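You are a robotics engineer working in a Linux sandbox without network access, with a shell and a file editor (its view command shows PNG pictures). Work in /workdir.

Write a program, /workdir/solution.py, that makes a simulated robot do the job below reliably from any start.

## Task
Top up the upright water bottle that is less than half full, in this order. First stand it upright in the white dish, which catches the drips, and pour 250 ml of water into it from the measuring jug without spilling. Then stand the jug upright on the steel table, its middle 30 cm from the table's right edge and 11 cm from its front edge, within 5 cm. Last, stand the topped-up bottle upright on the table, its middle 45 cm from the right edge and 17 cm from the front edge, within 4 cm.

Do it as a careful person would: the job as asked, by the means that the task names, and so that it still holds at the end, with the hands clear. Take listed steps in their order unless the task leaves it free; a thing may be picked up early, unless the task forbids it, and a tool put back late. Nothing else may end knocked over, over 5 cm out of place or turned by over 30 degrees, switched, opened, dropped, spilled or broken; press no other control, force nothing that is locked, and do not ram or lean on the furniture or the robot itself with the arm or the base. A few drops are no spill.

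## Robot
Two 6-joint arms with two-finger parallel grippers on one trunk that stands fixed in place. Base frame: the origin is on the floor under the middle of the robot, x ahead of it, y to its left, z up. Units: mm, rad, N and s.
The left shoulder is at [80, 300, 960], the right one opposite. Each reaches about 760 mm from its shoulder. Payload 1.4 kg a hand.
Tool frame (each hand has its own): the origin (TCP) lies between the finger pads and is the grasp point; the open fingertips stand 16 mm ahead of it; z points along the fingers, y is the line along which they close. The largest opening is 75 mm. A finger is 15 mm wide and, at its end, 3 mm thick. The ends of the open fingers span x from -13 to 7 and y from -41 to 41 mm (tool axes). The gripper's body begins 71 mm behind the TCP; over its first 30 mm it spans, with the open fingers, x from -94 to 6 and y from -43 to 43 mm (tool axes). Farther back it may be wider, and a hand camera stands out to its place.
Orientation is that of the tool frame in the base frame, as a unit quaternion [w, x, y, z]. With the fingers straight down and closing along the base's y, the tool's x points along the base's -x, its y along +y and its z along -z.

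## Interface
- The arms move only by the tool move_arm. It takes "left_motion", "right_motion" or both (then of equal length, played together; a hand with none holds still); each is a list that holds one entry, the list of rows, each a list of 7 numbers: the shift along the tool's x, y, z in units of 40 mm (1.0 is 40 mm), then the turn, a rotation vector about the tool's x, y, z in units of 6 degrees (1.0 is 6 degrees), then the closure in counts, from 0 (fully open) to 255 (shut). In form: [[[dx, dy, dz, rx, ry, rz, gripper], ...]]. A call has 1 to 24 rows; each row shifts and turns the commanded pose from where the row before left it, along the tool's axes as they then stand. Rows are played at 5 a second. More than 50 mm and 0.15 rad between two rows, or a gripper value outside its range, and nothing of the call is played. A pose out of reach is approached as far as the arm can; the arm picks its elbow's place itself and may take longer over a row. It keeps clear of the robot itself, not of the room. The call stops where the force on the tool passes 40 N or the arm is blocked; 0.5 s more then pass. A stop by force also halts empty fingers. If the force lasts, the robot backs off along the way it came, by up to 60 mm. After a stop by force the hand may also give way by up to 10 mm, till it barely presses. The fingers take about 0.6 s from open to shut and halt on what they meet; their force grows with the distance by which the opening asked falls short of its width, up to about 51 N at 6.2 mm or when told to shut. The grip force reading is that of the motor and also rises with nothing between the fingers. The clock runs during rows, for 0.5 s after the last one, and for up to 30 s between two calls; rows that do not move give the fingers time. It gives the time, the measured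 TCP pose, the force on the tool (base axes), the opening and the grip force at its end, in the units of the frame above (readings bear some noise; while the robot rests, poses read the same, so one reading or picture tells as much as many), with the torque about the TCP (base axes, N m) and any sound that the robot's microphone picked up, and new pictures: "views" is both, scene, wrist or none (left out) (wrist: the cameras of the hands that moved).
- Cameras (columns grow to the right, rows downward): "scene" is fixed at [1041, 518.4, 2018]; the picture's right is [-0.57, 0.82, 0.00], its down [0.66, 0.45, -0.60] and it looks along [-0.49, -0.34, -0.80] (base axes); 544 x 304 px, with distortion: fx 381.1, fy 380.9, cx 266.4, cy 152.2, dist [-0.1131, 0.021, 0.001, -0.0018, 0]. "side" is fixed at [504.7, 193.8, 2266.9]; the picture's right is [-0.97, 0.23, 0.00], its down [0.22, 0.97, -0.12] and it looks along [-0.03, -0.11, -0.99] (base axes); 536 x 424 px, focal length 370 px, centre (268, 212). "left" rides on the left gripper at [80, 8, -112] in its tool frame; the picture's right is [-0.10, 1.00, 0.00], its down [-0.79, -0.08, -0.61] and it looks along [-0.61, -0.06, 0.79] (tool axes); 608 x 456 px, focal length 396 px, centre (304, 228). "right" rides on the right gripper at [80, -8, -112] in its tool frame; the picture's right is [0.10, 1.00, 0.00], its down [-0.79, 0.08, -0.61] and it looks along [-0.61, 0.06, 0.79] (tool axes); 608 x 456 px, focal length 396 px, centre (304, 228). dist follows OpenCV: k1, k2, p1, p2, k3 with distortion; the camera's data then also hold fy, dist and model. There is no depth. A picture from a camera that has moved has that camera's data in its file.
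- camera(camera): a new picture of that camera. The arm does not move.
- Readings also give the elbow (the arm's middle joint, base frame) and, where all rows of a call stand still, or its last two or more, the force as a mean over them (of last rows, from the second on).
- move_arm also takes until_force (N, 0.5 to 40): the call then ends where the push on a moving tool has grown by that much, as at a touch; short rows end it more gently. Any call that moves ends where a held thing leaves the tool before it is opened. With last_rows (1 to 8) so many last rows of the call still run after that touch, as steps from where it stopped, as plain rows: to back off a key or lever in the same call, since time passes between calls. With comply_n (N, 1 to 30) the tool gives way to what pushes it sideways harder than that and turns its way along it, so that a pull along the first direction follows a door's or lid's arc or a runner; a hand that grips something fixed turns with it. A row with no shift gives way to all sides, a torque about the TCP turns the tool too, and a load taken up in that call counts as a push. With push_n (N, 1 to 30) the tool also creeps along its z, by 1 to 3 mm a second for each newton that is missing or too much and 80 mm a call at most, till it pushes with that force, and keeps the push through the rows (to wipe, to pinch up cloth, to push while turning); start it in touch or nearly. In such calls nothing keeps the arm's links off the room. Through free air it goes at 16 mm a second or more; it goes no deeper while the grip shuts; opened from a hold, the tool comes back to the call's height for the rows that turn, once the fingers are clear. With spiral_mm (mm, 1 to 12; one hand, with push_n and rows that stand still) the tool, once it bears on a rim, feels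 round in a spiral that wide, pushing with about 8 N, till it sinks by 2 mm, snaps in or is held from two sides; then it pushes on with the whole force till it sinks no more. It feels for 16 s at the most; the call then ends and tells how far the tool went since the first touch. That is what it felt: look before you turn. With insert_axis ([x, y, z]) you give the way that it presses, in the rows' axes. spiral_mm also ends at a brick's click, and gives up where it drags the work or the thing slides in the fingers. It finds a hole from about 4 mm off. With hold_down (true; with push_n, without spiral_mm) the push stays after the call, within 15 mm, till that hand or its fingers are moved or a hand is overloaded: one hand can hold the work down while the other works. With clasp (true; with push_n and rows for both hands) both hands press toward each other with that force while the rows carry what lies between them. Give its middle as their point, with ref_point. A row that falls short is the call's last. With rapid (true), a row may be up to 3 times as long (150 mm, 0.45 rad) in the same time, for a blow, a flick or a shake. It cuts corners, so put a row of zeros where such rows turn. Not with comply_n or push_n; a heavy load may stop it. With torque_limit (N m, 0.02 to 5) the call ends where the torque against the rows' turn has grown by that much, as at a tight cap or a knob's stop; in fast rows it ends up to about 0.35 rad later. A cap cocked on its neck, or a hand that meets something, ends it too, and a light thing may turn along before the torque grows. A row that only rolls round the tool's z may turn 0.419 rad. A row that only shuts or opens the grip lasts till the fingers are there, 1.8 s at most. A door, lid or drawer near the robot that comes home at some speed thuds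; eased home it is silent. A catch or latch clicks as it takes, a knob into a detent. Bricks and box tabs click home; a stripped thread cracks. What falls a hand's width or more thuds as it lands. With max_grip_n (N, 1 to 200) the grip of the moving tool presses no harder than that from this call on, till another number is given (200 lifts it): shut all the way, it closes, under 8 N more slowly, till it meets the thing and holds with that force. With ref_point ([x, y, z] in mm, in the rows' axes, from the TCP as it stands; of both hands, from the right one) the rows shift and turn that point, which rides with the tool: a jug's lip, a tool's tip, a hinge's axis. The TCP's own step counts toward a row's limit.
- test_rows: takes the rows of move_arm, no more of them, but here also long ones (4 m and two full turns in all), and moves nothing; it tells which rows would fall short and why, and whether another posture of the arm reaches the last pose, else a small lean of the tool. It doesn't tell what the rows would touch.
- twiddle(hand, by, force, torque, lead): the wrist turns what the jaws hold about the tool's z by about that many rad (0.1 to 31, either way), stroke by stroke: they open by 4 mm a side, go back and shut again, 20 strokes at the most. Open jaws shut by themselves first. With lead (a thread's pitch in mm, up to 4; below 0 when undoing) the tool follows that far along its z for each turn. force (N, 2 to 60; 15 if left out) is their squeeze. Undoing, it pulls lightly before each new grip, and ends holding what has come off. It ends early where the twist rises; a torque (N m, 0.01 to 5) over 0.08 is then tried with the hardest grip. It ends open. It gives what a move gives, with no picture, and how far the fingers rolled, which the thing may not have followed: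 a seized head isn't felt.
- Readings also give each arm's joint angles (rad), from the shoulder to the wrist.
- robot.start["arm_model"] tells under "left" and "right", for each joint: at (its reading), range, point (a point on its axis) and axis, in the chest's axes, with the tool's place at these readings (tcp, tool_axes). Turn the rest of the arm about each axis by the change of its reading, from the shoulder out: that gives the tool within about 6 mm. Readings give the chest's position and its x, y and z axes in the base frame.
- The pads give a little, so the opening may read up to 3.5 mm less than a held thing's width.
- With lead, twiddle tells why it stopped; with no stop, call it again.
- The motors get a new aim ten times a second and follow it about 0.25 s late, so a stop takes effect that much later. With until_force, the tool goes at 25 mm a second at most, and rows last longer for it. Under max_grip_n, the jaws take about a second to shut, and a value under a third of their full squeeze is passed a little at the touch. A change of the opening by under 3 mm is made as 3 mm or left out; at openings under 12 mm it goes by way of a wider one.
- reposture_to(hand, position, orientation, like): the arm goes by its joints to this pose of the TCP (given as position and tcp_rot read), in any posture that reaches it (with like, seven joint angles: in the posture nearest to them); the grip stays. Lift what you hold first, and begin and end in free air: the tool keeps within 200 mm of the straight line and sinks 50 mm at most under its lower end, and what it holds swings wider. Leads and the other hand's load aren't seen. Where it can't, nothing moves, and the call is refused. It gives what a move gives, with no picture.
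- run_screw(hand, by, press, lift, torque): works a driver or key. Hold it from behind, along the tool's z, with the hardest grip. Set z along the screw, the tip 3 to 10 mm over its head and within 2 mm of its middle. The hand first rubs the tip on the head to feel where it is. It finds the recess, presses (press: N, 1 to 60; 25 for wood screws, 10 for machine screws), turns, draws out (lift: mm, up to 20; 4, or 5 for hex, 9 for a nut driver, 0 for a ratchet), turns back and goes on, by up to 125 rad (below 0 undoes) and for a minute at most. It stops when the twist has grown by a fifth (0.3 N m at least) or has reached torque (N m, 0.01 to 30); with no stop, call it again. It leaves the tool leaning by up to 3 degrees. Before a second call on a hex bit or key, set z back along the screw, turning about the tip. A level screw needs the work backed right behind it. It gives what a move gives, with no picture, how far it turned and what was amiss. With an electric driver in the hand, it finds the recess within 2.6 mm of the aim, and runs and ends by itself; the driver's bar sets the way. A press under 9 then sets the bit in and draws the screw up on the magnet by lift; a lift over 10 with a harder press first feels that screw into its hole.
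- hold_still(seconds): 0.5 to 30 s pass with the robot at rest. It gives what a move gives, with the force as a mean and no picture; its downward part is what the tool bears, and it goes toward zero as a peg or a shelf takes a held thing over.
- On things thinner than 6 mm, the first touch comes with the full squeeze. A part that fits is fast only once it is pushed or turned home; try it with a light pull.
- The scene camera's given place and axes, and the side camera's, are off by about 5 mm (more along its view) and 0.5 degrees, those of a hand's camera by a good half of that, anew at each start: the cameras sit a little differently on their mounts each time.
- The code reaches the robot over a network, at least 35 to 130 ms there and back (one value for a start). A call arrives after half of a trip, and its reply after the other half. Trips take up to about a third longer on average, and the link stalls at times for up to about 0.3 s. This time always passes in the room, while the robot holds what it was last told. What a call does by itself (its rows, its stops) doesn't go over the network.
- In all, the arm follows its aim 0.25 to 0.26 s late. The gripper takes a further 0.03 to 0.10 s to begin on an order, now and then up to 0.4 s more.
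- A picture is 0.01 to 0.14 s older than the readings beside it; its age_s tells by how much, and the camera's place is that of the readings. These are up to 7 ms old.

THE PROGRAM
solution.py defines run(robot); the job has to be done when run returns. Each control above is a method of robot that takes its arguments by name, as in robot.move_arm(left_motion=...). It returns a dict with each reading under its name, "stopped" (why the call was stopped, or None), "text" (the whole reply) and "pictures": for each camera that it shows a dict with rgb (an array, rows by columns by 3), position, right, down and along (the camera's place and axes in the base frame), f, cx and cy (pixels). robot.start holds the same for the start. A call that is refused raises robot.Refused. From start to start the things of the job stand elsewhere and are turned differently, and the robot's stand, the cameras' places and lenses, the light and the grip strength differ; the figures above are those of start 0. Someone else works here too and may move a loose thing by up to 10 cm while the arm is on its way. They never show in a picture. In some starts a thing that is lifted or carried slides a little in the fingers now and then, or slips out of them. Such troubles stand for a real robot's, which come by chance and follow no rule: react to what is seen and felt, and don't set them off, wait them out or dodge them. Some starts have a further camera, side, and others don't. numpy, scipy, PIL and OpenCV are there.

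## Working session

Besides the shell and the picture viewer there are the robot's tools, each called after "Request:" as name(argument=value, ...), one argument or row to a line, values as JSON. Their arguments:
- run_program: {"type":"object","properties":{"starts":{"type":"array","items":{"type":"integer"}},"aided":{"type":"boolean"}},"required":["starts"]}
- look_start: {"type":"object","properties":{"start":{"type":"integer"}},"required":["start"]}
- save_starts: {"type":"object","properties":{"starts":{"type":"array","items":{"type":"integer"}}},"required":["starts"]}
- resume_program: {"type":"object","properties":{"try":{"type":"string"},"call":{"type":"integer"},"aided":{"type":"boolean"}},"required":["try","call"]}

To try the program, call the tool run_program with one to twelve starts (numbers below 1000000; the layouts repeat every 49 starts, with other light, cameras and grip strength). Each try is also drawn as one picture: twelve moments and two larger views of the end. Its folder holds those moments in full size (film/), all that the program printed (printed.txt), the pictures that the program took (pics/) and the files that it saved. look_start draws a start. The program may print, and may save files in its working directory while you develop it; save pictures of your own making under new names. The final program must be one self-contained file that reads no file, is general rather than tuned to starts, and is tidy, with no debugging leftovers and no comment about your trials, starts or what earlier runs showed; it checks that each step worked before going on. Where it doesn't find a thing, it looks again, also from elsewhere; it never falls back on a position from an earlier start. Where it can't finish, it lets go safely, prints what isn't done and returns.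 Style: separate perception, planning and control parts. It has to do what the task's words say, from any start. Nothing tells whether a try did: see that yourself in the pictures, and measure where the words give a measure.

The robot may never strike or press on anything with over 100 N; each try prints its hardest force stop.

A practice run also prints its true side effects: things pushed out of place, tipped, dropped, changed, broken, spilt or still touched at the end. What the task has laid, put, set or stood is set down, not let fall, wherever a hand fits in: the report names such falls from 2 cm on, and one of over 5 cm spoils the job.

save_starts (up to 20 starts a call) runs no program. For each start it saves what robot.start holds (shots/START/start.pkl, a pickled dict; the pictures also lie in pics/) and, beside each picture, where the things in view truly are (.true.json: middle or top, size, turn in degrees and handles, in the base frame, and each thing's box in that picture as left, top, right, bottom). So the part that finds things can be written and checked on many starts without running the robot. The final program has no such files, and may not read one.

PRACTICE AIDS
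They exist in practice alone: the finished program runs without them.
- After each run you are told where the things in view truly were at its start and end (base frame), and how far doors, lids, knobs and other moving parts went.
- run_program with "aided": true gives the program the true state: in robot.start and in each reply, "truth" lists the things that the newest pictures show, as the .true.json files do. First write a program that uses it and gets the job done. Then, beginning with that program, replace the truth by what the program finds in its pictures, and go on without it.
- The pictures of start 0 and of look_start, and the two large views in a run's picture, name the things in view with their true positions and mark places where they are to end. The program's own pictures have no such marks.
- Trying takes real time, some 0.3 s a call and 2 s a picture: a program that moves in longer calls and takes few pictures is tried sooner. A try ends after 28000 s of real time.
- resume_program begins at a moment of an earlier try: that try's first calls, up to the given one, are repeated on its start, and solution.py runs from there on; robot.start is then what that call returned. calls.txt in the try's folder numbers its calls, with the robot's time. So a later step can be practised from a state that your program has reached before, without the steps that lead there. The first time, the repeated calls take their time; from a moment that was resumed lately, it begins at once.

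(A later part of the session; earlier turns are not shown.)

```bash
cd /workdir; cat src/85_pour.py src/90_job.py
```

```text
# ======================================================================================
# Control: pouring
# ======================================================================================

class Pour:
    """Tilts the lifted jug about its lip, which the watching camera keeps over the bottle's mouth,
    until the level in the bottle has risen by the amount."""
    RELEASE, LAST_HEAD = 19.0, 24.0  # what one step of the tilt brings above the lip, and what is to stay there
    AFTERFLOW, SHORTFALL = 1.1, 10.0  # how long before the amount is reached the tilt is taken back; ml
    TILTS = rad([28, 45, 65])  # at first, midway and near the end
    BACK, EASED = 35.0, 3.0  # how far the lip is kept back before and after, and while the jug is righted

    def __init__(self, hands):
        self.hands, self.world, self.lookout, self.gauge = hands, hands.world, hands.lookout, hands.lookout.gauge
        self.jug, self.bottle = self.world.jug, self.world.bottle
        self.limb = self.jug.holder
        self.arm, self.watcher = hands.arms[self.limb], self.world.other(self.limb)
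        self.azimuth = hands.handler.pouring_azimuth(self.bottle.spot)[0]
        self.tilt, self.transfer = self.TILTS[0], None
        self.wanted = AMOUNT - self.gauge.poured
        self.usual_score, self.blind_looks = 0.0, 0

    def run(self):
        self._approach()
        try:
            self._close_in()
            for _ in range(3):
                self._stream()
                self._pause()
                if self.gauge.poured > AMOUNT - self.SHORTFALL:
                    break
        finally:
            if self.hands.holds(self.limb):
                self._aim(self.tilt - rad(8), self.EASED)
                self._aim(self.tilt, self.BACK)

    def _pose(self, tilt, back=0.0):
        flow = self.transfer.flow if self.transfer else 0.0
        return Handler.pouring_pose(apply(self.bottle.pose, BOTTLE.MOUTH), self.azimuth, tilt, flow, back)

    def _approach(self):
        """Brings the jug near, and finds how it lies to the bottle from ahead and then from the side."""
        self._watch(rad(5), line_between(self.jug.pose, self._pose(self.tilt, self.BACK), 3))
        self._check_bottle()
        self.limb.centre = self._centre()
        self.hands.carry(self.jug, self._pose(self.tilt, self.BACK))
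        self._check_bottle()
        shunned = []
        for _ in range(3):
            self._watch(rad(60), shunned=shunned)
            if self.jug in self._check_bottle(leeway=8):
                return
            shunned.append(origin(self.watcher.camera()))
        raise Setback("the jug's lip is not to be seen")

    def _close_in(self):
        """Brings the lip over the mouth by stages, for the arm strays when its joints turn back."""
        for share in (0.7, 0.35, 0):
            self._aim(self.tilt, share * self.BACK)
        self.gauge.start(*self._track())
        self.transfer = Transfer(self.gauge, self.world.clock)

    def _watch(self, angle, way=(), shunned=()):
        """Takes the watcher to a view from this angle off the spout's direction."""
        def liking(eyes):
            sights = eyes - apply(self.bottle.pose, BOTTLE.MOUTH)
            return 1.5 * wrap(bearing(sights) - self.azimuth - angle) ** 2 + ((sights[:, 2] - 60) / 120) ** 2

        first, middle, last = (self._pose(tilt) for tilt in self.TILTS)
        frames = [self.jug.pose, *way, first, last]
        bottle = apply(self.bottle.pose, np.concatenate([circle(30, height, 5)[0] for height in (60, 120, 180, 233)]))
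        sights = [bottle, bottle, apply(first, JUG.rim[0]), apply(middle, JUG.skin), apply(last, JUG.rim[0])]
        self.hands.watch(self.limb, [frame @ inverse(self.jug.frame) for frame in frames],
                         [(self.jug, frame) for frame in frames], sights, liking, shunned)

    def _check_bottle(self, leeway=20):
        before = self.bottle.spot
        seen = self.hands.check(self.jug, self.bottle)
        if self.bottle not in seen or apart(before, self.bottle.spot) > leeway:
            self.bottle.sure = self.world.dish.sure = False
            raise Setback("the bottle is not where it was")
        return seen

    def _stream(self):
        """Tilts on, while the lip is in its place, till the water on its way makes up the amount."""
        transfer, most_held = self.transfer, 0.0
        for _ in range(120):
            miss = self._look()
            if transfer.moved + transfer.flow * self.AFTERFLOW > self.wanted:
                return
            most_held = max(most_held, transfer.held) if transfer.moved > 80 else 0.0
            if transfer.faint_looks > 5 or transfer.held < max(most_held - 80, self.wanted - 20):
                raise Defeat("the level in the bottle doesn't rise as it should")
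            capacity = JUG.capacity(self.tilt)
            kept = np.clip(transfer.held - self.wanted - self.LAST_HEAD, capacity - self.RELEASE, capacity)
            self._aim(JUG.brimming_tilt(kept) if miss < 5 else self.tilt)
        raise Setback("the pouring takes too long")

    def _pause(self):
        """Ends the stream, lets the last drops fall and reads the calm level."""
        self._aim(self.tilt - rad(7), self.EASED)
        for _ in range(2):
            self._aim(self.tilt, self.EASED)
            self._look()

    def _look(self):
        """Follows the level. Gives how far the lip is off its place."""
        self.transfer.follow(*self._track(), self.tilt, self.world.clock)
        return apart(apply(self.jug.pose, JUG.LIP), apply(self._pose(self.tilt), JUG.LIP))

    def _track(self):
        """Follows the bottle and the jug in a new picture. Gives that, and the bottle's pose in the camera."""
        lookout, watcher = self.lookout, self.watcher
        if not self.hands.holds(self.limb):
            raise Setback("the jug has slipped out")
        picture = lookout.picture(watcher)
        if not lookout.track(watcher, picture, self.bottle, again=True):
            self.world.loosen(self.bottle, variances((4, 4, 0), 0))
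            self._check_bottle(leeway=8)
        score = lookout.track(watcher, picture, self.jug, again=True, least=0.8 * self.usual_score)
        seen = score or lookout.locate(watcher, picture, self.jug)
        self.usual_score, self.blind_looks = score, 0 if seen else self.blind_looks + 1
        if self.blind_looks > 3:
            raise Setback("the jug's lip is not to be seen")
        return picture, inverse(watcher.camera()) @ self.bottle.pose

    def _centre(self):
        """Where the jug's weight hangs in the tool; the water runs toward the spout as it tilts."""
        return apply(self.jug.frame, Handler.CENTRES["jug"] + (25 * self.tilt, 0, 0))

    def _aim(self, tilt, back=0.0):
        self.tilt = max(tilt, 0.0)
        self.limb.centre = self._centre()
        self.arm.take_up(0.5)
        self.hands.lead(self.jug, self._pose(self.tilt, back),
                        weight=Handler.JUG_WEIGHT - WATER_WEIGHT * self.gauge.poured)


# ======================================================================================
# The job
# ======================================================================================

class Job:
    """Takes the first step that is not done, judged by what the cameras have seen, until none is left."""
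    ZONES = [("right", 300), ("right", 570), ("left", 620), ("left", 350), ("left", 780), ("right", 160)]
    MOST_TRIES = 7  # of each step

    def __init__(self, robot):
        self.robot, self.world = robot, World(robot.start)
        self.hands = Hands(robot, self.world)
        self.handler, self.lookout, self.gauge = self.hands.handler, self.hands.lookout, self.hands.lookout.gauge
        self.layout = Layout(self.world, self.handler)
        self.looked_from, self.defeated = [], False

    def run(self):
        tries, step = Counter(), self.hands.rise
        while step and not self.defeated and tries[step.__name__] < self.MOST_TRIES:
            tries[step.__name__] += 1
            if not self.attempt(step) and not self.free_hands():
                break
            step = self.next_step()
        self.free_hands()
        undone = self.undone()
        print("Not done: " + "; ".join(undone) if undone else f"Done: poured {self.gauge.poured:.0f} ml.")

    def attempt(self, step, *arguments):
        """Tells whether the step went through."""
        try:
            step(*arguments)
            return True
        except (Setback, self.robot.Refused) as trouble:
            print(f"Setback: {trouble}")
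            self.defeated |= isinstance(trouble, Defeat)
            return False

    def free_hands(self):
        """Tells whether both hands have put down what they held."""
        for limb in self.world.limbs.values():
            any(self.attempt(self.hands.free, limb) for _ in range(3))
        return not self.hands.grips

    # ----- the state of the job

    def next_step(self):
        world = self.world
        if not world.table.sure:
            return self.find_table
        if world.jug.holder:
            return self.stand_jug if self.is_filled() else self.pour
        if not all(thing.sure for thing in world.loose):
            return self.find_things
        in_dish = world.over_dish(world.bottle.spot)
        if not self.is_filled():
            if not in_dish:
                return self.dish_step(pouring=True) or self.stand_bottle_in_dish
            if self.handler.pouring_azimuth(world.bottle.spot)[1] > 1.5:
                return self.stand_bottle_on_table
        if not self.is_filled() or not self.is_jug_placed():
            return self.take_jug if self.handler.handle_strain(world.jug.pose) < 0.5 else self.turn_jug
        if not self.is_bottle_placed():
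            return self.stand_bottle_on_table if in_dish else self.dish_step() or self.stand_bottle_on_table
        return None if self.is_dish_home() else self.dish_step(bottle_stays=True)

    def dish_step(self, pouring=False, bottle_stays=False):
        """The step that moves the dish, where one is needed."""
        spot = self.layout.dish_spot(pouring, bottle_stays)
        return None if spot is None else lambda: self.move_dish(spot)

    def undone(self):
        checks = [(self.is_filled(), f"the pouring ({self.gauge.poured:.0f} ml are in)"),
                  (self.is_jug_placed(), "standing the jug at its place"),
                  (self.is_bottle_placed(), "standing the bottle at its place"),
                  (norm(self.layout.drawn) < DISH_LEEWAY, "putting the dish back")]
        return [name for done, name in checks if not done]

    def is_filled(self):
        return self.gauge.poured > AMOUNT - 2 * Pour.SHORTFALL

    def is_jug_placed(self):
        jug = self.world.jug
        return (jug.sure and not jug.holder
                and apart(apply(jug.pose, JUG.MIDDLE), self.world.table.spot + JUG_GOAL) < JUG_LEEWAY - 8)

    def is_bottle_placed(self):
        bottle = self.world.bottle
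        return (bottle.sure and not bottle.holder and not self.world.over_dish(bottle.spot)
                and apart(bottle.spot, self.world.table.spot + BOTTLE_GOAL) < BOTTLE_LEEWAY - 2)

    def is_dish_home(self):
        return norm(self.layout.drawn) < DISH_LEEWAY - 4

    # ----- looking

    def find_table(self):
        right, corner = self.world.limbs["right"], self.world.table.spot
        self.hands.view(right, [corner + lattice((-65, 5, 75, 145), (-80, -30, 30, 90))],
                        lambda eyes: norm((eyes - corner - (45, 150, 0)) * (0.01, 0.005, 0)), self.looked_from)
        self.lookout.find_table(right)
        if not self.world.table.sure:
            self.looked_from.append(origin(right.camera()))

    def find_things(self):
        world = self.world
        first_time = not any(thing.found for thing in world.loose)
        eyes = []
        for count, (hand, middle) in enumerate(self.ZONES):
            if all(thing.found for thing in world.loose) and not (first_time and count < 4):
                break
            limb, zone = world.limbs[hand], lattice((30, 140, 250), middle + np.array([-110, 0, 110]), (0, 140))
            self.hands.view(limb, [world.table.spot + zone], shunned=self.looked_from)
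            self.lookout.look(limb, world.loose)
            eyes.append(origin(limb.camera()))
        for thing in world.loose:
            if not thing.found:
                self.looked_from += eyes
                raise Setback(f"the {thing.name} is not to be seen")
            if not thing.sure:
                self.hands.seek(thing)

    # ----- the dish and the bottle

    def move_dish(self, spot):
        """Pinches the rim of the empty dish and slides it to a spot."""
        dish, hands = self.world.dish, self.hands
        self.layout.moves += 1
        limb, grip, frame = self.handler.dish_stroke(spot)
        stood = hands.take(limb, dish, grip, [frame])
        try:
            for _ in range(3):
                hands.lead(dish, frame)
                hands.arms[limb].settle(3, origin(dish.frame), rounds=2)
                hands.check(dish)
                if apart(dish.spot, spot) < 3:
                    break
            hands.let_go(limb)
            self.lookout.look(self.world.other(limb), [dish])
        finally:
            self.layout.drawn += (dish.spot - stood) * (1, 1, 0)

    def stand_bottle_in_dish(self):
        bottle, dish = self.world.bottle, self.world.dish

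        def place():
            return self.handler.bottle_pose(dish.spot + DISH.FLOOR)

        self.take_bottle(dish.spot + DISH.FLOOR)
        self.hands.hover(bottle, place, dish)
        self.set_down(bottle, place(), dish)

    def stand_bottle_on_table(self):
        """Where the dish is near, the bottle comes down a little off it and is then moved up to it."""
        bottle, dish = self.world.bottle, self.world.dish

        def place(gap=Layout.TOUCHING + 15):
            spot = self.layout.bottle_spot()
            return self.handler.bottle_pose(spot + unit(spot - dish.spot) * max(gap - apart(spot, dish.spot), 0))

        self.take_bottle(self.layout.bottle_spot())
        self.hands.hover(bottle, place, dish)
        self.hands.lead(bottle, shifted(place(), UP * 10))
        self.set_down(bottle, place(gap=0), dish, self.world.jug)

    def take_bottle(self, spot):
        """Lifts the bottle, clear of the dish's wall, by the grip that suits the spot it is to go to."""
        bottle, dish = self.world.bottle, self.world.dish
        weight = BOTTLE.EMPTY_WEIGHT + WATER_WEIGHT * BOTTLE.volume(self.gauge.level)
        limb, grip = self.handler.neck_grip(spot, weight)
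        self.hands.take(limb, bottle, grip, [standing(spot + UP * LIFT["bottle"] / 2, yaw_of(bottle.pose))], [dish])
        self.hands.lift(bottle, weight, dish.spot if self.world.over_dish(bottle.spot) else None)

    # ----- the jug

    def turn_jug(self):
        """Pinches the rim and slides the jug round, so that its handle comes within reach."""
        jug, limb = self.world.jug, self.handler.pourer
        grip, path = self.handler.jug_stroke()
        self.hands.take(limb, jug, grip, path[1::2])
        arm = self.hands.arms[limb]
        arm.follow(arm.goal[None], STEADY, Handler.SLIDING_LOAD)
        self.hands.lead(jug, path)
        self.hands.let_go(limb)
        self.world.loosen(jug, variances((8, 8, 0), (0, 0, 8)))
        self.lookout.look(self.world.other(limb), [jug])

    def take_jug(self):
        jug = self.world.jug
        self.hands.take(self.handler.pourer, jug, self.handler.handle_grip, [shifted(jug.pose, UP * LIFT["jug"])])
        self.hands.lift(jug, Handler.JUG_WEIGHT - WATER_WEIGHT * self.gauge.poured)

    def pour(self):
        Pour(self.hands).run()

    def stand_jug(self):
        jug, frame = self.world.jug, self.handler.jug_pose()
        way = [*line_between(jug.pose, shifted(frame, UP * LIFT["jug"]), 3), frame]
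        tools = [each @ inverse(jug.frame) for each in way] + [frame @ self.handler.handle_grip.stand_off]
        self.hands.watch(jug.holder, tools, [(jug, each) for each in way], [apply(frame, JUG.skin)])
        self.hands.check(jug, self.world.dish, self.world.bottle)
        jug.holder.centre = apply(jug.frame, Handler.CENTRES["jug"])
        self.hands.hover(jug, lambda: frame)
        self.set_down(jug, frame)

    def set_down(self, thing, frame, *near):
        watcher = self.world.other(thing.holder)
        self.hands.put(thing, frame)
        self.lookout.look(watcher, [*near, thing])


def run(robot):
    Job(robot).run()
```

```bash
cd /workdir; sed -n 455,500p runs/027_start348/log.txt | cut -c1-200; tail -25 runs/027_start348/log.txt | cut -c1-200; cat runs/027_start348/printed.txt | tail
```

```text
260  307.8  2597s RAISED Setback('the right arm stopped: stopped (right hand): the held thing left the tool; the commanded pose is now the measured one') _done<_reposture<follow<move<lead<lift<take_bo
260  307.8  2597s FREE_HANDS
261  307.8  2605s   r rep free<attempt<<genexpr><free_hands miss[-0. -0. -2.] dq[0.  0.  0.1 0.3 0.  0.2] w0.0 g43.9 F[-1. -1.  0.] W4.8 lead0 
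262  308.6  2612s   r 1 free<attempt<<genexpr><free_hands miss[ 0. -1. -2.] dq[-0.1  0.   0.1  0.3  0.   0.1] w0.0 g43.8 F[-1. -2. -2.] W0.0 lead0 
263  309.5  2621s   r 2 let_go<free<attempt<<genexpr> miss[ 0. -1. -1.] dq[-0.1  0.  -0.1  0.4  0.   0.1] w74.9 g0.0 F[-2. -3. -3.] W0.0 lead0 
264  310.9  2635s   r 6 move<let_go<free<attempt miss[ 2.  1. -5.] dq[-0.1  0.7 -0.4  0.7 -0.   0.2] w74.9 g0.1 F[5. 3. 3.] W0.0 lead0 
264  312.8  2635s FIND_THINGS
265  312.8  2661s   r 15 travel<go<view<seek miss[-0. -2.  3.] dq[-0.2 -0.7  0.8 -0.8 -0.2  0.2] w74.9 g0.1 F[0. 0. 0.] W0.0 lead0 
266  316.8  2664s      fit dish 0.28 sh0.84 su1.0
266  316.8  2664s      fit bottle 0.33 sh0.90 su4.6
266  316.8  2665s   pic r look<seek<find_things<g dish[563. -20. 890.] err[-10.  -3.  -0.] bottle?[561. -23. 894.] err[-10.  -5.   0.] jug[ 522. -222.  890.] err[-9. -5. -0.] dyaw-1 lv164
267  316.8  2688s   l 7 travel<go<view<seek miss[-1. -3. -2.] dq[ 0.4  0.3 -0.2  0.4  0.3 -0.5] w74.9 g0.1 F[-8. -0. -3.] W0.0 lead0 
268  320.9  2690s      fit dish 0.46 sh0.83 su1.3
268  320.9  2691s      fit bottle 0.32 sh0.89 su0.7
268  320.9  2691s   pic l look<seek<find_things<g dish[563. -20. 890.] err[-10.  -3.  -0.] bottle[561. -23. 894.] err[-10.  -5.   0.] jug[ 522. -222.  890.] err[-9. -4. -0.] dyaw-1 lv164
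268  320.9  2691s STAND_BOTTLE_ON_TABLE
269  320.9  2715s   l 7 travel<go<watch<take miss[ 2. -1. -1.] dq[-0.4  1.2 -1.   1.1 -0.9  0.7] w74.9 g0.0 F[4. 0. 3.] W0.0 lead0 
270  325.1  2737s   r 15 travel<go<take<take_bottle miss[ 2.  1. -3.] dq[-0.1  0.7 -0.5  0.4 -0.1 -0.3] w74.9 g0.1 F[3. 2. 2.] W0.0 lead0 
271  328.7  2741s      fit bottle 0.34 sh0.80 su0.9
271  328.7  2741s      fit table 0.79 sh0.13 su0.2
271  328.7  2741s   pic l look<_sight<take<take_bottle dish[563. -20. 890.] err[-10.  -3.  -0.] bottle[561. -23. 894.] err[-10.  -4.  -0.] jug[ 522. -222.  890.] err[-9. -5. -0.] dyaw-1 lv164
272  328.7  2744s      fit bottle 0.42 sh0.37 su0.7
272  328.7  2744s   pic r glance<_sight<take<take_bottle dish[563. -20. 890.] err[-10.  -3.  -0.] bottle[561. -23. 894.] err[-10.  -4.   0.] jug[ 522. -222.  890.] err[-9. -4. -0.] dyaw-1 lv164
273  328.7  2756s   r 6 move<take<take_bottle<stand_bottle_on_table miss[-4. -3.  5.] dq[-0.1 -1.2  1.  -0.3 -0.2 -0.1] w74.9 g0.0 F[-5. -3. -3.] W0.0 lead3 
274  331.2  2759s      fit bottle 0.37 sh0.60 su0.3
274  331.2  2759s      fit table 0.80 sh0.13 su0.0
274  331.2  2759s   pic l look<_sight<take<take_bottle dish[563. -20. 890.] err[-10.  -3.  -0.] bottle[561. -22. 894.] err[-10.  -4.   0.] jug[ 522. -222.  890.] err[-9. -4. -0.] dyaw-1 lv164
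275  331.2  2762s      fit bottle 0.41 sh0.39 su0.3
275  331.2  2762s   pic r glance<_sight<take<take_bottle dish[563. -20. 890.] err[-10.  -3.  -0.] bottle[561. -23. 894.] err[-10.  -4.   0.] jug[ 522. -222.  890.] err[-9. -4. -0.] dyaw-1 lv164
276  331.2  2769s   r 2 move<take<take_bottle<stand_bottle_on_table miss[-1.  0.  2.] dq[ 0.1 -0.3  0.1  0.1  0.   0.1] w74.9 g0.1 F[-4. -3. -2.] W0.0 lead2 
277  333.0  2787s   r 5 take<take_bottle<stand_bottle_on_table<g miss[-0. -1.  1.] dq[-0.  -0.2  0.1 -0.   0.   0.1] w24.5 g23.3 F[-1. -2. -0.] W0.0 lead2 
278  337.2  2791s   r rep lift<take_bottle<stand_bottle_on_table<g miss[-0. -1.  3.] dq[-0.  -0.3 -0.  -0.   0.   0.1] w24.5 g23.2 F[-2. -2. -3.] W4.8 lead58 
279  338.1  2794s   r rep lift<take_bottle<stand_bottle_on_table<g miss[-0. -1.  4.] dq[-0.  -0.3 -0.1 -0.1  0.  -0. ] w24.5 g23.2 F[-5. -3. -7.] W4.8 lead58 
280  339.0  2798s   r rep lift<take_bottle<stand_bottle_on_table<g miss[-1.  0.  4.] dq[ 0.1 -0.3 -0.1 -0.1  0.2  0.2] w24.5 g22.8 F[-9. -5. -8.] W4.8 lead58 
281  339.8  2808s   r rep move<lead<lift<take_bottle miss[  0.   1. -38.] dq[ -0.   -3.   14.6 -13.4  -0.2   0.3] w24.8 g0.2 F[-7. -3. -6.] W4.8 lead58 
282  340.7  2819s   r rep move<lead<lift<take_bottle miss[ 6.  3. -7.] dq[ -0.1  -3.   12.9 -17.3  -0.2   0.3] w9.8 g0.0 F[2. 1. 3.] W4.8 lead58 stopped (right hand): the held thing left the tool; the
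282  341.5  2819s RAISED Setback('the right arm stopped: stopped (right hand): the held thing left the tool; the commanded pose is now the measured one') _done<_reposture<follow<move<lead<lift<take_bo
282  341.5  2819s FREE_HANDS
283  341.5  2824s   r rep free<attempt<<genexpr><free_hands miss[ 1. -1. -1.] dq[-0.1  0.   0.1  0.   0.   0. ] w0.0 g43.8 F[-5. -3. -4.] W4.8 lead0 
284  342.4  2829s   r 1 free<attempt<<genexpr><free_hands miss[-0. -0. -1.] dq[0.  0.  0.1 0.  0.  0. ] w0.0 g44.0 F[-1. -1. -2.] W0.0 lead0 
285  343.2  2837s   r 2 let_go<free<attempt<<genexpr> miss[-0. -0. -1.] dq[0.  0.  0.1 0.  0.  0. ] w74.9 g0.0 F[-2. -0. -2.] W0.0 lead0 
286  344.7  2845s   r 6 move<let_go<free<attempt miss[ 2.  1. -2.] dq[ 0.1  0.6 -0.7  0.6  0.1 -0. ] w74.9 g0.0 F[4. 2. 3.] W0.0 lead0 
286  346.6  2845s FREE_HANDS
286  346.6  2845s EXTRA
287  346.6  2863s   r 12 travel<go<view<run miss[ 0. -3.  8.] dq[-0.4 -0.4 -0.8  0.2 -0.   0.1] w74.9 g0.1 F[ 0. -0.  3.] W0.0 lead0 
288  350.6  2865s      fit jug 0.38 sh0.92 su1.1
275  331.2  2762s   pic r glance<_sight<take<take_bottle dish[563. -20. 890.] err[-10.  -3.  -0.] bottle[561. -23. 894.] err[-10.  -4.   0.] jug[ 522. -222.  890.] err[-9. -4. -0.] dyaw-1 lv164
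276  331.2  2769s   r 2 move<take<take_bottle<stand_bottle_on_table miss[-1.  0.  2.] dq[ 0.1 -0.3  0.1  0.1  0.   0.1] w74.9 g0.1 F[-4. -3. -2.] W0.0 lead2 
277  333.0  2787s   r 5 take<take_bottle<stand_bottle_on_table<g miss[-0. -1.  1.] dq[-0.  -0.2  0.1 -0.   0.   0.1] w24.5 g23.3 F[-1. -2. -0.] W0.0 lead2 
278  337.2  2791s   r rep lift<take_bottle<stand_bottle_on_table<g miss[-0. -1.  3.] dq[-0.  -0.3 -0.  -0.   0.   0.1] w24.5 g23.2 F[-2. -2. -3.] W4.8 lead58 
279  338.1  2794s   r rep lift<take_bottle<stand_bottle_on_table<g miss[-0. -1.  4.] dq[-0.  -0.3 -0.1 -0.1  0.  -0. ] w24.5 g23.2 F[-5. -3. -7.] W4.8 lead58 
280  339.0  2798s   r rep lift<take_bottle<stand_bottle_on_table<g miss[-1.  0.  4.] dq[ 0.1 -0.3 -0.1 -0.1  0.2  0.2] w24.5 g22.8 F[-9. -5. -8.] W4.8 lead58 
281  339.8  2808s   r rep move<lead<lift<take_bottle miss[  0.   1. -38.] dq[ -0.   -3.   14.6 -13.4  -0.2   0.3] w24.8 g0.2 F[-7. -3. -6.] W4.8 lead58 
282  340.7  2819s   r rep move<lead<lift<take_bottle miss[ 6.  3. -7.] dq[ -0.1  -3.   12.9 -17.3  -0.2   0.3] w9.8 g0.0 F[2. 1. 3.] W4.8 lead58 stopped (right hand): the held thing left the tool; the
282  341.5  2819s RAISED Setback('the right arm stopped: stopped (right hand): the held thing left the tool; the commanded pose is now the measured one') _done<_reposture<follow<move<lead<lift<take_bo
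282  341.5  2819s FREE_HANDS
283  341.5  2824s   r rep free<attempt<<genexpr><free_hands miss[ 1. -1. -1.] dq[-0.1  0.   0.1  0.   0.   0. ] w0.0 g43.8 F[-5. -3. -4.] W4.8 lead0 
284  342.4  2829s   r 1 free<attempt<<genexpr><free_hands miss[-0. -0. -1.] dq[0.  0.  0.1 0.  0.  0. ] w0.0 g44.0 F[-1. -1. -2.] W0.0 lead0 
285  343.2  2837s   r 2 let_go<free<attempt<<genexpr> miss[-0. -0. -1.] dq[0.  0.  0.1 0.  0.  0. ] w74.9 g0.0 F[-2. -0. -2.] W0.0 lead0 
286  344.7  2845s   r 6 move<let_go<free<attempt miss[ 2.  1. -2.] dq[ 0.1  0.6 -0.7  0.6  0.1 -0. ] w74.9 g0.0 F[4. 2. 3.] W0.0 lead0 
286  346.6  2845s FREE_HANDS
286  346.6  2845s EXTRA
287  346.6  2863s   r 12 travel<go<view<run miss[ 0. -3.  8.] dq[-0.4 -0.4 -0.8  0.2 -0.   0.1] w74.9 g0.1 F[ 0. -0.  3.] W0.0 lead0 
288  350.6  2865s      fit jug 0.38 sh0.92 su1.1
288  350.6  2865s   pic r look<run<<module><_run_code dish[563. -20. 890.] err[-10.  -3.  -0.] bottle?[598.   1. 890.] err[18. 12. -4.] jug[ 522. -222.  890.] err[-9. -4. -0.] dyaw-1 lv164
289  350.6  2893s   l 24 travel<go<view<run miss[-17.  57.  11.] dq[ -6.7 -14.2  13.4  -6.9 -14.9  38.1] w74.9 g0.0 F[-5.  7. -3.] W0.0 lead0 
290  356.9  2901s   l 7 travel<go<view<run miss[-2. -0. -3.] dq[-0.2  0.6 -1.9  1.9 -2.3  0.9] w74.9 g0.1 F[-2.  4. -1.] W0.0 lead0 
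291  358.9  2903s      fit dish 0.71 sh0.67 su1.3
291  358.9  2903s      fit table 0.40 sh0.07 su0.5
291  358.9  2903s   pic l look<run<<module><_run_code dish[562. -20. 890.] err[-11.  -3.  -0.] bottle?[598.   1. 890.] err[18. 12. -4.] jug[ 522. -222.  890.] err[-9. -5. -0.] dyaw-1 lv164
291  358.9  2903s END
Setback: the left arm stopped: stopped in row 4 (left hand): the held thing left the tool; the commanded pose is now the measured one
Setback: the right arm stopped: stopped (right hand): the held thing left the tool; the commanded pose is now the measured one
Setback: the right arm stopped: stopped (right hand): the held thing left the tool; the commanded pose is now the measured one
Not done: standing the bottle at its place
clock 359 real 2903
```

```bash
cd /workdir; cat src/60_plan.py
```

```text
# ======================================================================================
# Planning: clearances, views, routes, grips and places
# ======================================================================================

LIFT = {"bottle": 62.0, "jug": 35.0}

Grip = namedtuple("Grip", "frame seat stand_off opening force widths")
Grip.__doc__ = """The tool's poses in the thing's frame (to shut at, once shut, and to come from), the
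opening to come with, the squeeze, and the range of openings that tell of a good hold."""


def unease(value, comfort):
    """0 where the value is comfortable, 1 where it is nil, and more below that."""
    return np.maximum(1 - value / comfort, 0) ** 2


def best_posture(cost, draws, width, size):
    """A search by random draws that close in on the best ones."""
    for spread in np.geomspace(width, width / 5, 7):
        best = draws[np.argsort(cost(draws))[:size // 12]]
        parents = np.repeat(best, 12, 0)
        strides = RANDOM.normal(size=(len(parents), 1)) * 0.3 * (RANDOM.permutation(parents) - parents)
        draws = np.r_[best, parents + strides + RANDOM.normal(size=parents.shape) * spread]
    return draws[np.argmin(cost(draws))]


class Room:
    """What one limb and its load have to keep clear of."""
    FURNITURE = np.array([  # boxes from the table's corner
        [(0, -600, -900), (900, 1400, 0)],  # the table
        [(-30, -600, 0), (900, -10, 60)], [(100, -600, 0), (900, 70, 900)],  # the pump and its post
        [(285, 480, 0), (900, 1400, 130)], [(340, 370, 0), (900, 1400, 130)],  # the heap of bottles
        [(395, 0, 0), (900, 1400, 280)]])
    UNSEEN = np.array([[(-70, -60, 0), (400, 950, 240)]])
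    TRUNK = np.array([[(-120, -370, 0), (130, 370, 1000)], [(-60, -60, 0), (60, 60, 2000)]])

    def __init__(self, world, limb, without=(), places=(), postures=None):
        """places are (thing, pose) pairs to come, postures those that the other limb will take.
        While a thing is missing, the hand keeps above all that may stand on the table."""
        self.limb, other = limb, world.other(limb)
        boxes = self.FURNITURE if all(thing.found for thing in world.loose) else np.r_[self.FURNITURE, self.UNSEEN]
        self.boxes = np.r_[boxes + world.table.spot, self.TRUNK]
        things = [(thing, thing.pose) for thing in world.loose
                  if thing.found and thing not in without and thing.holder is not limb]
        self.solids = [(thing.shape, inverse(frame)) for thing, frame in things + list(places)]
        postures = other.posture[None] if postures is None else postures
        balls = other.balls(postures)
        self.arm = Balls(balls.centres.reshape(-1, 3), np.tile(balls.radii, len(postures)))

    def distance(self, points, table=True):
        boxes = self.boxes if table else self.boxes[1:]
        each = points[..., None, :]
        gaps = [box_distance(np.maximum(boxes[:, 0] - each, each - boxes[:, 1])).min(-1)]
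        gaps += [shape.distance(apply(back, points)) for shape, back in self.solids]
        if len(self.arm.radii):
            gaps.append((pair_distances(points, self.arm.centres) - self.arm.radii).min(-1))
        return np.min(gaps, 0)

    def clearance(self, postures, opening=75.0, table=True):
        balls = self.limb.balls(postures, opening)
        return (self.distance(balls.centres, table) - balls.radii).min(-1)

    def load_clearance(self, thing, frames):
        return self.distance(apply(frames, thing.shape.skin), table=False).min(-1)

    def strain(self, tools, opening, weight=0.0, centre=np.zeros(3)):
        """0 for tool poses that are easily reached and free, 1 or more for those that can't be used.
        The grips are high enough to clear the table."""
        chain = self.limb.chain
        postures, misses = self.limb.solve(tools)
        margin = np.minimum(chain.margin(postures), chain.margin(postures + weight * chain.sag(postures, centre)))
        gaps = self.clearance(postures, opening, table=False)
        return np.minimum(misses / 2 + unease(margin, 0.2) + unease(gaps, 25), 10)


def pair_distances(points, others):
    return np.sqrt(np.maximum(norm(points)[..., None] ** 2 + norm(others) ** 2 - 2 * points @ others.T, 0))


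NOWHERE = np.zeros((0, 6))


def from_above(eyes):
    return 1.5 * unease(eyes[:, 2] - TABLE_HEIGHT, 380)


class Scout:
    """Plans where an empty hand goes to look, and by which route."""

    def __init__(self, world):
        self.world = world

    def view(self, room, sights, liking, shunned=()):
        """A posture from which the sets of points show large, unhidden and against the bare table.
        liking rates the camera's place; shunned are places that were of no use."""
        limb = room.limb

        def cost(postures):
            cameras = limb.camera(postures)
            eyes = origin(cameras)
            total = (3 * unease(room.clearance(postures), 70) + unease(limb.chain.margin(postures), 0.15)
                     + 0.1 * norm(postures - limb.posture))
            total += sum(self._sight_cost(room, cameras, points) for points in sights) / len(sights)
            total += sum(2 * unease(norm(eyes - eye), 200) for eye in shunned)
            return total + liking(eyes)

        best = best_posture(cost, self._aimed_postures(limb, np.concatenate(sights).mean(0)), 0.06, 360)
        return limb.posture if cost(limb.posture[None])[0] < cost(best[None])[0] + 0.15 else best

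    @staticmethod
    def _aimed_postures(limb, target):
        """Random postures that have the target in the clear part of the picture."""
        azimuths, dips, rolls, distances, offsets = RANDOM.uniform(
            (-1.6, 0.1, -2.1, 260, 0.1), (1.6, 1.4, 2.1, 560, 0.45), (2500, 5)).T
        sights = tool_pose(target, bearing(target - limb.shoulder) + azimuths, dips)
        cameras = (sights @ standing(np.outer(-distances, UP), rolls + np.pi / 2)
                   @ pose(axes=rotation(np.outer(offsets, (-1, 0, 0)))))
        postures, misses = limb.chain.solve(cameras @ inverse(limb.mount))
        return np.r_[[limb.posture], postures[(misses < 30) & (limb.chain.margin(postures) > -0.15)]]

    def _sight_cost(self, room, cameras, points):
        points = points[::max(len(points) // 20, 1)]
        eyes = origin(cameras)[:, None]
        inside = room.limb.lens.depth_in_view(apply(inverse(cameras), points))
        hidden = np.clip(1 - inside / 25, 0, 1) + np.maximum(-inside, 0) / 500
        blocked = np.clip(1 - room.arm.sight_gaps(eyes, points[::5]).min(-1) / 20, 0, 1)
        screened = sum(np.clip(1 - screen.sight_gaps(eyes, points).min(-1) / 15, 0, 1).mean(1)
                       for screen in self._screens(points.mean(0)))
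        rays = points - eyes
        behind = points + rays * ((points[:, 2] - TABLE_HEIGHT) / np.maximum(-rays[..., 2], 1))[..., None]
        x, y, _ = np.moveaxis(behind - self.world.table.spot, -1, 0)
        cluttered = np.clip(np.maximum.reduce([(x - 280) / 150, -y / 300, -x / 600, (y - 1300) / 300]), 0, 1)
        distance = norm(rays.mean(1))
        return (4 * hidden.mean(1) + 2 * blocked.mean(1) + 3 * screened + 0.8 * cluttered.mean(1)
                + distance / 400 + 4 * unease(distance, 260))

    def _screens(self, target):
        """The standing things that may hide a target."""
        return [Balls(apply(thing.pose, thing.shape.axis[::2]), thing.shape.radius_at(thing.shape.axis[::2, 2]))
                for thing in (self.world.bottle, self.world.jug)
                if thing.found and not thing.holder and apart(thing.spot, target) > 60]

    def route(self, room, start, goal, opening):
        """Postures that lead to the goal, straight or by one or two stops, or None."""
        def corners(stops):
            rows = np.c_[np.tile(start, (len(stops), 1)), stops, np.tile(goal, (len(stops), 1))]
            return rows.reshape(len(stops), -1, 6)

        def clearances(stops, count):
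            ways, shares = corners(stops)[:, :, None], np.linspace(0, 1, count)[:, None]
            return room.clearance(ways[:, :-1] + np.diff(ways, axis=1) * shares, opening).reshape(len(stops), -1)

        def cost(stops):
            ways = corners(stops)
            return (norm(np.diff(ways, axis=1)).sum(1) + 3 * (unease(clearances(stops, 9), 40) ** 2).sum(1)
                    + 10 * unease(room.limb.chain.margin(ways[:, 1:-1]), 0.1).sum(1))

        gaps = clearances(np.zeros((1, 0)), 50)[0]
        ends = min(gaps[0], gaps[-1])
        if gaps.min() > min(30, ends - 3):
            return goal[None]
        for count in (1, 2, 2):
            shares = RANDOM.uniform(size=(300, count, 1))
            scatter = RANDOM.normal(size=(300, count, 6)) * RANDOM.uniform(0.1, 0.6, (300, 1, 1))
            draws = (start + (goal - start) * np.sort(shares, 1) + scatter).reshape(300, -1)
            stops = best_posture(cost, draws, 0.15, 72)
            if clearances(stops[None], 25).min() > min(15, ends - 5):
                return corners(stops[None])[0, 1:]
        return None


class Handler:
    """Plans how the things are gripped, slid, carried and put."""
    NECK_HEIGHT, NECK_PITCHES, NECK_TURNS = 224.0, rad([15, 5, -5]), rad(np.arange(-60, 61, 10))
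    BAR, BAR_TURN = np.array([-94.6, 0.0, 93.0]), rad(-3.9)  # of the handle, and of the fingers that lie flat on it
    CENTRES = {"dish": np.zeros(3), "bottle": np.array([0.0, 0.0, 60.0]), "jug": np.array([0.0, 0.0, 45.0])}
    JUG_WEIGHT, SLIDING_LOAD, POUR_TILTS = 7.3, 1.5, rad([25, 45, 70])
    LIP_PLACES = (4, 10), (1.5, -3.3)  # by the flow, past the mouth's middle; a trickle curls back, a stream shoots on
    SPOUT_GAPS = rad([30, 45, 60]), (15.0, 10.0, 7.5)  # by the tilt, to the bottle; the arm strays most at first

    def __init__(self, world):
        self.world = world
        self.pourer = world.limbs["right"]
        frame = self._pinch(self.BAR, np.pi + self.BAR_TURN, rad(2.2), 1, rad(14)) @ pose((0, 0, 7))
        self.handle_grip = Grip(frame, frame, frame @ pose((0, 0, -80)), 42, 200, (6, 17))

    def room(self, limb, *without):
        return Room(self.world, limb, without, postures=NOWHERE)

    def _held_strain(self, room, thing, frames, grips, weight):
        return room.strain(frames @ grips, 25, weight, apply(inverse(grips), self.CENTRES[thing.name]))

    @staticmethod
    def _pinch(point, outward, slant, side, pitch):
        """A tool that closes across a slanted wall, coming along it from one side."""
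        lean = pose(axes=rotation((0, slant, 0)))
        return standing(point, outward) @ lean @ tool_pose((0, 0, 0), side * np.pi / 2, pitch)

    def _rim_pinches(self, shape, angles, sides, pitches):
        radius, height = shape.RIM
        points = heading(angles) * radius + np.outer(height - 5 * np.tan(pitches), UP)
        return self._pinch(points, angles, shape.SLANT, sides, pitches) @ pose((0, 0, 4))

    # ----- the dish

    def dish_stroke(self, spot):
        """The limb, the pinch of the rim and the end pose that best slide the dish to a spot. A far rim
        is pinched askew; the dish swings into line then, and is turned back on its way."""
        dish, options = self.world.dish, []
        angles, sides, pitches, skews = combinations(
            rad(np.arange(0, 360, 15)), (-1, 1), rad([39, 48, 58]), rad([0, 14, 28]))
        seats = self._rim_pinches(DISH, angles, sides, pitches)
        grips = pose(origin(seats), rotation(np.outer(sides * skews, UP)) @ seats[:, :3, :3])
        stand_offs = shifted(grips @ pose((0, 0, -25)), UP * 30)
        swung, end = dish.pose @ grips @ inverse(seats), pose(spot)
        tools = [dish.pose @ stand_offs, dish.pose @ grips, line_between(swung, end, 2)[:, 0] @ seats,
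                 end @ seats, end @ seats @ inverse(grips) @ stand_offs]
        for limb in self.world.limbs.values():
            room = self.room(limb, dish)
            strains = np.max([room.strain(each, 42) for each in tools], 0)
            costs = strains + 0.8 * skews + 0.1 * (pitches < rad(45)) + unease(room.load_clearance(dish, swung), 12)
            best = np.argmin(costs)
            options.append((costs[best], strains[best], limb, best))
        _, strain, limb, best = min(options, key=lambda option: option[0])
        if strain > 2:
            raise Setback("the dish is out of reach")
        return limb, Grip(grips[best], seats[best], stand_offs[best], 42, 20, (1, 14)), end

    # ----- the bottle

    def neck_grip(self, spot, weight):
        """The limb and the grip that best take the bottle to this spot."""
        bottle, options = self.world.bottle, []
        for limb in self.world.limbs.values():
            room = self.room(limb, bottle)
            for pitch in self.NECK_PITCHES:
                tools = self._neck_tools(limb, bottle.spot, pitch)
                costs = self._neck_costs(room, bottle.spot, tools, weight)
                later = self._neck_costs(room, spot, self._neck_tools(limb, spot, pitch), weight)
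                options.append((costs.min() + later.min() + 0.3 * (self.NECK_PITCHES[0] - pitch), limb,
                                inverse(bottle.pose) @ tools[np.argmin(costs)]))
        cost, limb, frame = min(options, key=lambda option: option[0])
        if cost > 8:
            raise Setback("the bottle or its place is out of reach")
        return limb, Grip(frame, frame, frame @ pose((0, 0, -80)), 75, 25, (18, 36))

    def _neck_tools(self, limb, spot, pitch):
        return tool_pose(spot + UP * self.NECK_HEIGHT, bearing(spot - limb.shoulder) + self.NECK_TURNS, pitch)

    def _neck_costs(self, room, spot, tools, weight):
        centres = apply(inverse(tools), spot + self.CENTRES["bottle"])
        azimuths = wrap(bearing(tools[:, :3, 2]) - bearing(spot - room.limb.shoulder))
        return (room.strain(tools, 75, weight, centres) + room.strain(tools @ pose((0, 0, -80)), 75)
                + 0.3 * room.strain(shifted(tools, UP * LIFT["bottle"]), 25, weight, centres) + 0.2 * azimuths ** 2)

    def bottle_pose(self, spot):
        """The held bottle's upright pose at a spot, turned to suit the limb."""
        bottle = self.world.bottle
        limb, grip = bottle.holder, inverse(bottle.frame)
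        frames = standing(spot, bearing(spot - limb.shoulder) + self.NECK_TURNS - bearing(grip[:3, 2]))
        return frames[np.argmin(self._neck_costs(self.room(limb, bottle), spot, frames @ grip, limb.weight))]

    # ----- the jug

    def handle_strain(self, frames, doubt=rad(4)):
        """How hard it is to lift the jug by its handle at these poses, if it may be turned by so much more."""
        room, grip, jug = self.room(self.pourer, self.world.jug), self.handle_grip, self.world.jug
        frames = frames[..., None, :, :] @ standing((0, 0, 0), np.array([-doubt, doubt]))
        return np.max([
            room.strain(frames @ grip.stand_off, grip.opening), room.strain(frames @ grip.frame, grip.opening),
            self._held_strain(room, jug, shifted(frames, UP * LIFT["jug"]), grip.frame, self.JUG_WEIGHT)], (0, -1))

    def jug_stroke(self):
        """A pinch of the rim, and the path on which it slides the jug so that the handle can be taken."""
        jug = self.world.jug
        room = self.room(self.pourer, jug)
        angles, sides, pitches = combinations(rad(np.r_[-135:-30:15, 45:150:15]), (-1, 1), rad([15, 25, 40, 55]))
        grips = self._rim_pinches(JUG, angles, sides, pitches)
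        strains = np.maximum(room.strain(jug.pose @ grips, 42), room.strain(jug.pose @ shifted(grips, UP * 55), 42))
        strains += 0.4 * (pitches < rad(20))
        usable = np.argsort(strains)[:np.clip((strains < 0.7).sum(), 1, 36)]
        grips, strains = grips[usable], strains[usable]

        paths, costs = self._jug_paths(room)
        totals = costs[:, None] + strains + 3 * self._held_strain(room, jug, paths[:, -1:], grips, self.SLIDING_LOAD)
        best = np.unravel_index(np.argsort(totals, None)[:80], totals.shape)
        paths, grips = paths[best[0]], grips[best[1]]
        tools = paths @ grips[:, None]
        strains = np.maximum(room.strain(tools, 10).max(1), room.strain(shifted(tools[:, -1], UP * 55), 42))
        pick = np.argmin(totals[best] + 3 * strains)
        if strains[pick] > 1 or norm(step_between(jug.pose, paths[pick, -1])) < 0.1:
            raise Setback("the jug can't be turned to the hand")
        return Grip(grips[pick], grips[pick], shifted(grips[pick], UP * 55), 42, 200, (1, 14)), paths[pick]

    def _jug_paths(self, room):
        """Ways to slide and turn the standing jug, and how ill each brings its handle to the hand."""
        jug = self.world.jug
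        toward = unit((self.pourer.shoulder - jug.spot) * (1, 1, 0))
        shifts = np.r_[np.outer((0, 40, 80), toward), [(0, -50, 0), (0, 50, 0), (50, 0, 0)]]
        picks, turns = combinations(np.arange(len(shifts)), rad(np.arange(-150, 151, 15)))
        shares = np.array([0.25, 0.5, 0.75, 1])
        paths = standing(jug.spot + shifts[picks, None] * shares[:, None], yaw_of(jug.pose) + np.outer(turns, shares))
        ends = paths[:, -1]
        left, tight = self.handle_strain(ends), self.handle_strain(ends, doubt=rad(20))
        askew = np.abs(wrap(yaw_of(ends) - bearing(origin(ends) - self.pourer.shoulder) - np.pi / 2))
        edge = origin(ends)[:, 0] - self.world.table.spot[0]
        return paths, (2 * np.minimum(left, 1) + 0.7 * np.minimum(tight, 1) + askew * np.where(left > 0.5, 1, 0.15)
                       + norm(shifts[picks]) / 200 + 0.05 * np.abs(turns)
                       + 2 * unease(room.load_clearance(jug, paths).min(1), 15)
                       + 2 * unease(edge - min(40, edge[0] - 25), 25))

    def jug_pose(self):
        """The pose at the jug's goal that suits the arm and leaves room for the bottle."""
        world, jug = self.world, self.world.jug
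        goal = world.table.spot + JUG_GOAL
        xs, ys, turns = combinations((-25, 0, 25), (-30, -15, 0, 15), rad(np.arange(45, 150, 15)))
        frames = standing(goal + np.c_[xs, ys, 0 * xs], bearing(goal - self.pourer.shoulder) + turns)
        frames = frames @ pose(-JUG.MIDDLE)
        room = Room(world, self.pourer, [jug], [(world.bottle, pose(world.table.spot + BOTTLE_GOAL))], NOWHERE)
        costs = (self.handle_strain(frames) + unease(room.load_clearance(jug, frames), 45) + np.hypot(xs, ys) / 60
                 + 0.1 * np.abs(turns - np.pi / 2))
        return frames[np.argmin(costs)]

    @classmethod
    def pouring_pose(cls, mouth, azimuth, tilt, flow=0.0, back=0.0):
        """The jug with its lip over the mouth, as low as is safely clear of the bottle, or so far back and up."""
        turn, ahead = rotation((0, tilt, 0)), np.interp(flow, *cls.LIP_PLACES)
        wall = (resampled(JUG.FRONT, 2)[0] - JUG.LIP) @ turn.T + (ahead, 0, 0)
        radii, heights = BOTTLE.samples.T
        squares = np.interp(tilt, *cls.SPOUT_GAPS) ** 2 - np.maximum(np.abs(wall[:, :1]) - radii, 0) ** 2
        rise = (heights - BOTTLE.MOUTH[2] - wall[:, 2:] + np.sqrt(np.abs(squares)))[squares > 0].max()
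        lip = mouth + (ahead - back) * heading(azimuth) + (rise + 0.6 * back) * UP
        return standing(lip, azimuth) @ pose(axes=turn) @ pose(-JUG.LIP)

    def pouring_azimuth(self, spot):
        """The direction in which the spout best points at a bottle on this spot, and the strain of that."""
        turns = rad(np.arange(45, 101, 11))
        azimuths, room = bearing(spot - self.pourer.shoulder) + turns, self.room(self.pourer, *self.world.loose)
        strains = np.max([
            self._held_strain(room, self.world.jug, self.pouring_pose(spot + BOTTLE.MOUTH, azimuths, tilt),
                              self.handle_grip.frame, self.JUG_WEIGHT - 2.5 * tilt) for tilt in self.POUR_TILTS], 0)
        best = np.argmin(strains + 0.1 * np.abs(turns - rad(78)))
        return azimuths[best], strains[best]

    # ----- what is carried

    def carry_route(self, thing, start, end):
        """Poses that take a held thing from start to end, by a detour where that is easier."""
        limb = thing.holder
        room, grip = Room(self.world, limb), inverse(thing.frame)
        if apart(origin(start), origin(end)) < 40:
            return end[None]
        middle = line_between(start, end, 2)[0]
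        detours = lattice((-100, -50, 0, 50), (-120, -60, 0, 60), (0, 50))
        vias = shifted(middle, detours)
        paths = np.concatenate([line_between(start, vias, 5), line_between(vias, end, 5)], 1)
        gaps = room.load_clearance(thing, paths)
        strains = self._held_strain(room, thing, paths, grip, limb.weight)
        best = np.argmin((unease(gaps, 20) + strains).sum(1) + norm(detours) / 100)
        if gaps[best].min() < min(0, gaps[best, 0], gaps[best, -1]) - 3:
            raise Setback(f"there is no free way for the {thing.name}")
        return paths[best]


class Layout:
    """Plans where the dish stands for pouring and at the end, and where the bottle has room beside it.
    The dish is moved only where that is needed, and ends within its leeway."""
    TOUCHING = 93.0  # between the middles of the dish and the bottle
    BOTHER = 0.3  # the cost of moving the dish, which grows each time

    def __init__(self, world, handler):
        self.world, self.handler = world, handler
        self.drawn, self.moves = np.zeros(3), 0  # how far the robot itself has moved the dish, and how often

    def dish_spot(self, pouring, bottle_stays):
        """Where the dish should stand next, or None if it is best left where it is."""
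        world, dish = self.world, self.world.dish
        spots = dish.spot + disc(160, 4)
        if bottle_stays:
            costs = self._home_costs(spots) + self._gap_costs(spots, world.bottle.spot[None])[:, 0]
        else:
            costs = self._end_costs(spots, world.table.spot + BOTTLE_GOAL + disc(BOTTLE_LEEWAY, 4)).min(1)
        if pouring:
            costs += self._pouring_costs(spots)
        room = self.handler.room(self.handler.pourer, dish)
        gaps = np.min([room.distance(dish.spot + share * (spots - dish.spot) + UP * 35, table=False)
                       for share in (0.35, 0.7, 1)], 0) - 61
        costs[1:] += (self.BOTHER * 1.5 ** self.moves + apart(spots, dish.spot) / 1000 + unease(gaps, 12)
                      + self._standing_costs(spots, world.limbs.values(), 700)
                      + unease(apart(spots, world.table.spot + JUG_GOAL) - 90, 70))[1:]
        best = np.argmin(costs)
        return spots[best] * (1, 1, 0) + UP * TABLE_HEIGHT if best else None

    def bottle_spot(self):
        """The bottle's best spot at its goal; a free one nearby for as long as the dish is in the way."""
        world, bottle = self.world, self.world.bottle
        spots = world.table.spot + BOTTLE_GOAL + disc(130, 3)
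        room = self.handler.room(self.handler.pourer, bottle, world.dish)
        limbs = [bottle.holder] if bottle.holder else world.limbs.values()
        costs = (self._end_costs(world.dish.spot[None], spots)[0] + self._standing_costs(spots, limbs, 730)
                 + 2 * unease(room.distance(spots + UP * 100, table=False) - 32, 25))
        return spots[np.argmin(costs)]

    def _standing_costs(self, spots, limbs, reach):
        """For spots near the table's edge or near the end of the limbs' reach."""
        distances = np.min([apart(spots, limb.shoulder) for limb in limbs], 0)
        return unease(reach - distances, 50) + 2 * unease(spots[:, 0] - self.world.table.spot[0] - 35, 25)

    def _pouring_costs(self, spots):
        shoulder, dish = self.handler.pourer.shoulder, self.world.dish.spot + DISH.FLOOR
        ways, toward = np.arange(160, -41, -10), unit((shoulder - dish) * (1, 1, 0))
        strains = [self.handler.pouring_azimuth(dish + way * toward)[1] for way in ways]
        return 2 * np.interp(apart(spots, shoulder) + 6, apart(dish, shoulder) - ways, strains)

    def _home_costs(self, dishes):
        off = apart(dishes, self.world.dish.spot - self.drawn)
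        return np.minimum(2 * unease(DISH_LEEWAY - off, 16), 3 + off / 100) + off / 1000

    def _gap_costs(self, dishes, bottles):
        return 3 * unease(pair_distances(dishes[:, :2], bottles[:, :2]) - self.TOUCHING, 16)

    def _end_costs(self, dishes, bottles):
        """How ill the job ends if the bottle is put on each spot while the dish stands on each. The dish
        may be moved back after that."""
        ends = self.world.dish.spot - self.drawn + disc(DISH_LEEWAY, 4)
        back = 1.5 * self.BOTHER + (self._home_costs(ends)[:, None] + self._gap_costs(ends, bottles)).min(0)
        off = apart(bottles, self.world.table.spot + BOTTLE_GOAL)
        goal_costs = np.where(off < BOTTLE_LEEWAY - 6, 2.5 * unease(BOTTLE_LEEWAY - off, 22), 6) + off / 200
        return goal_costs + self._gap_costs(dishes, bottles) + np.minimum(self._home_costs(dishes)[:, None], back)
```

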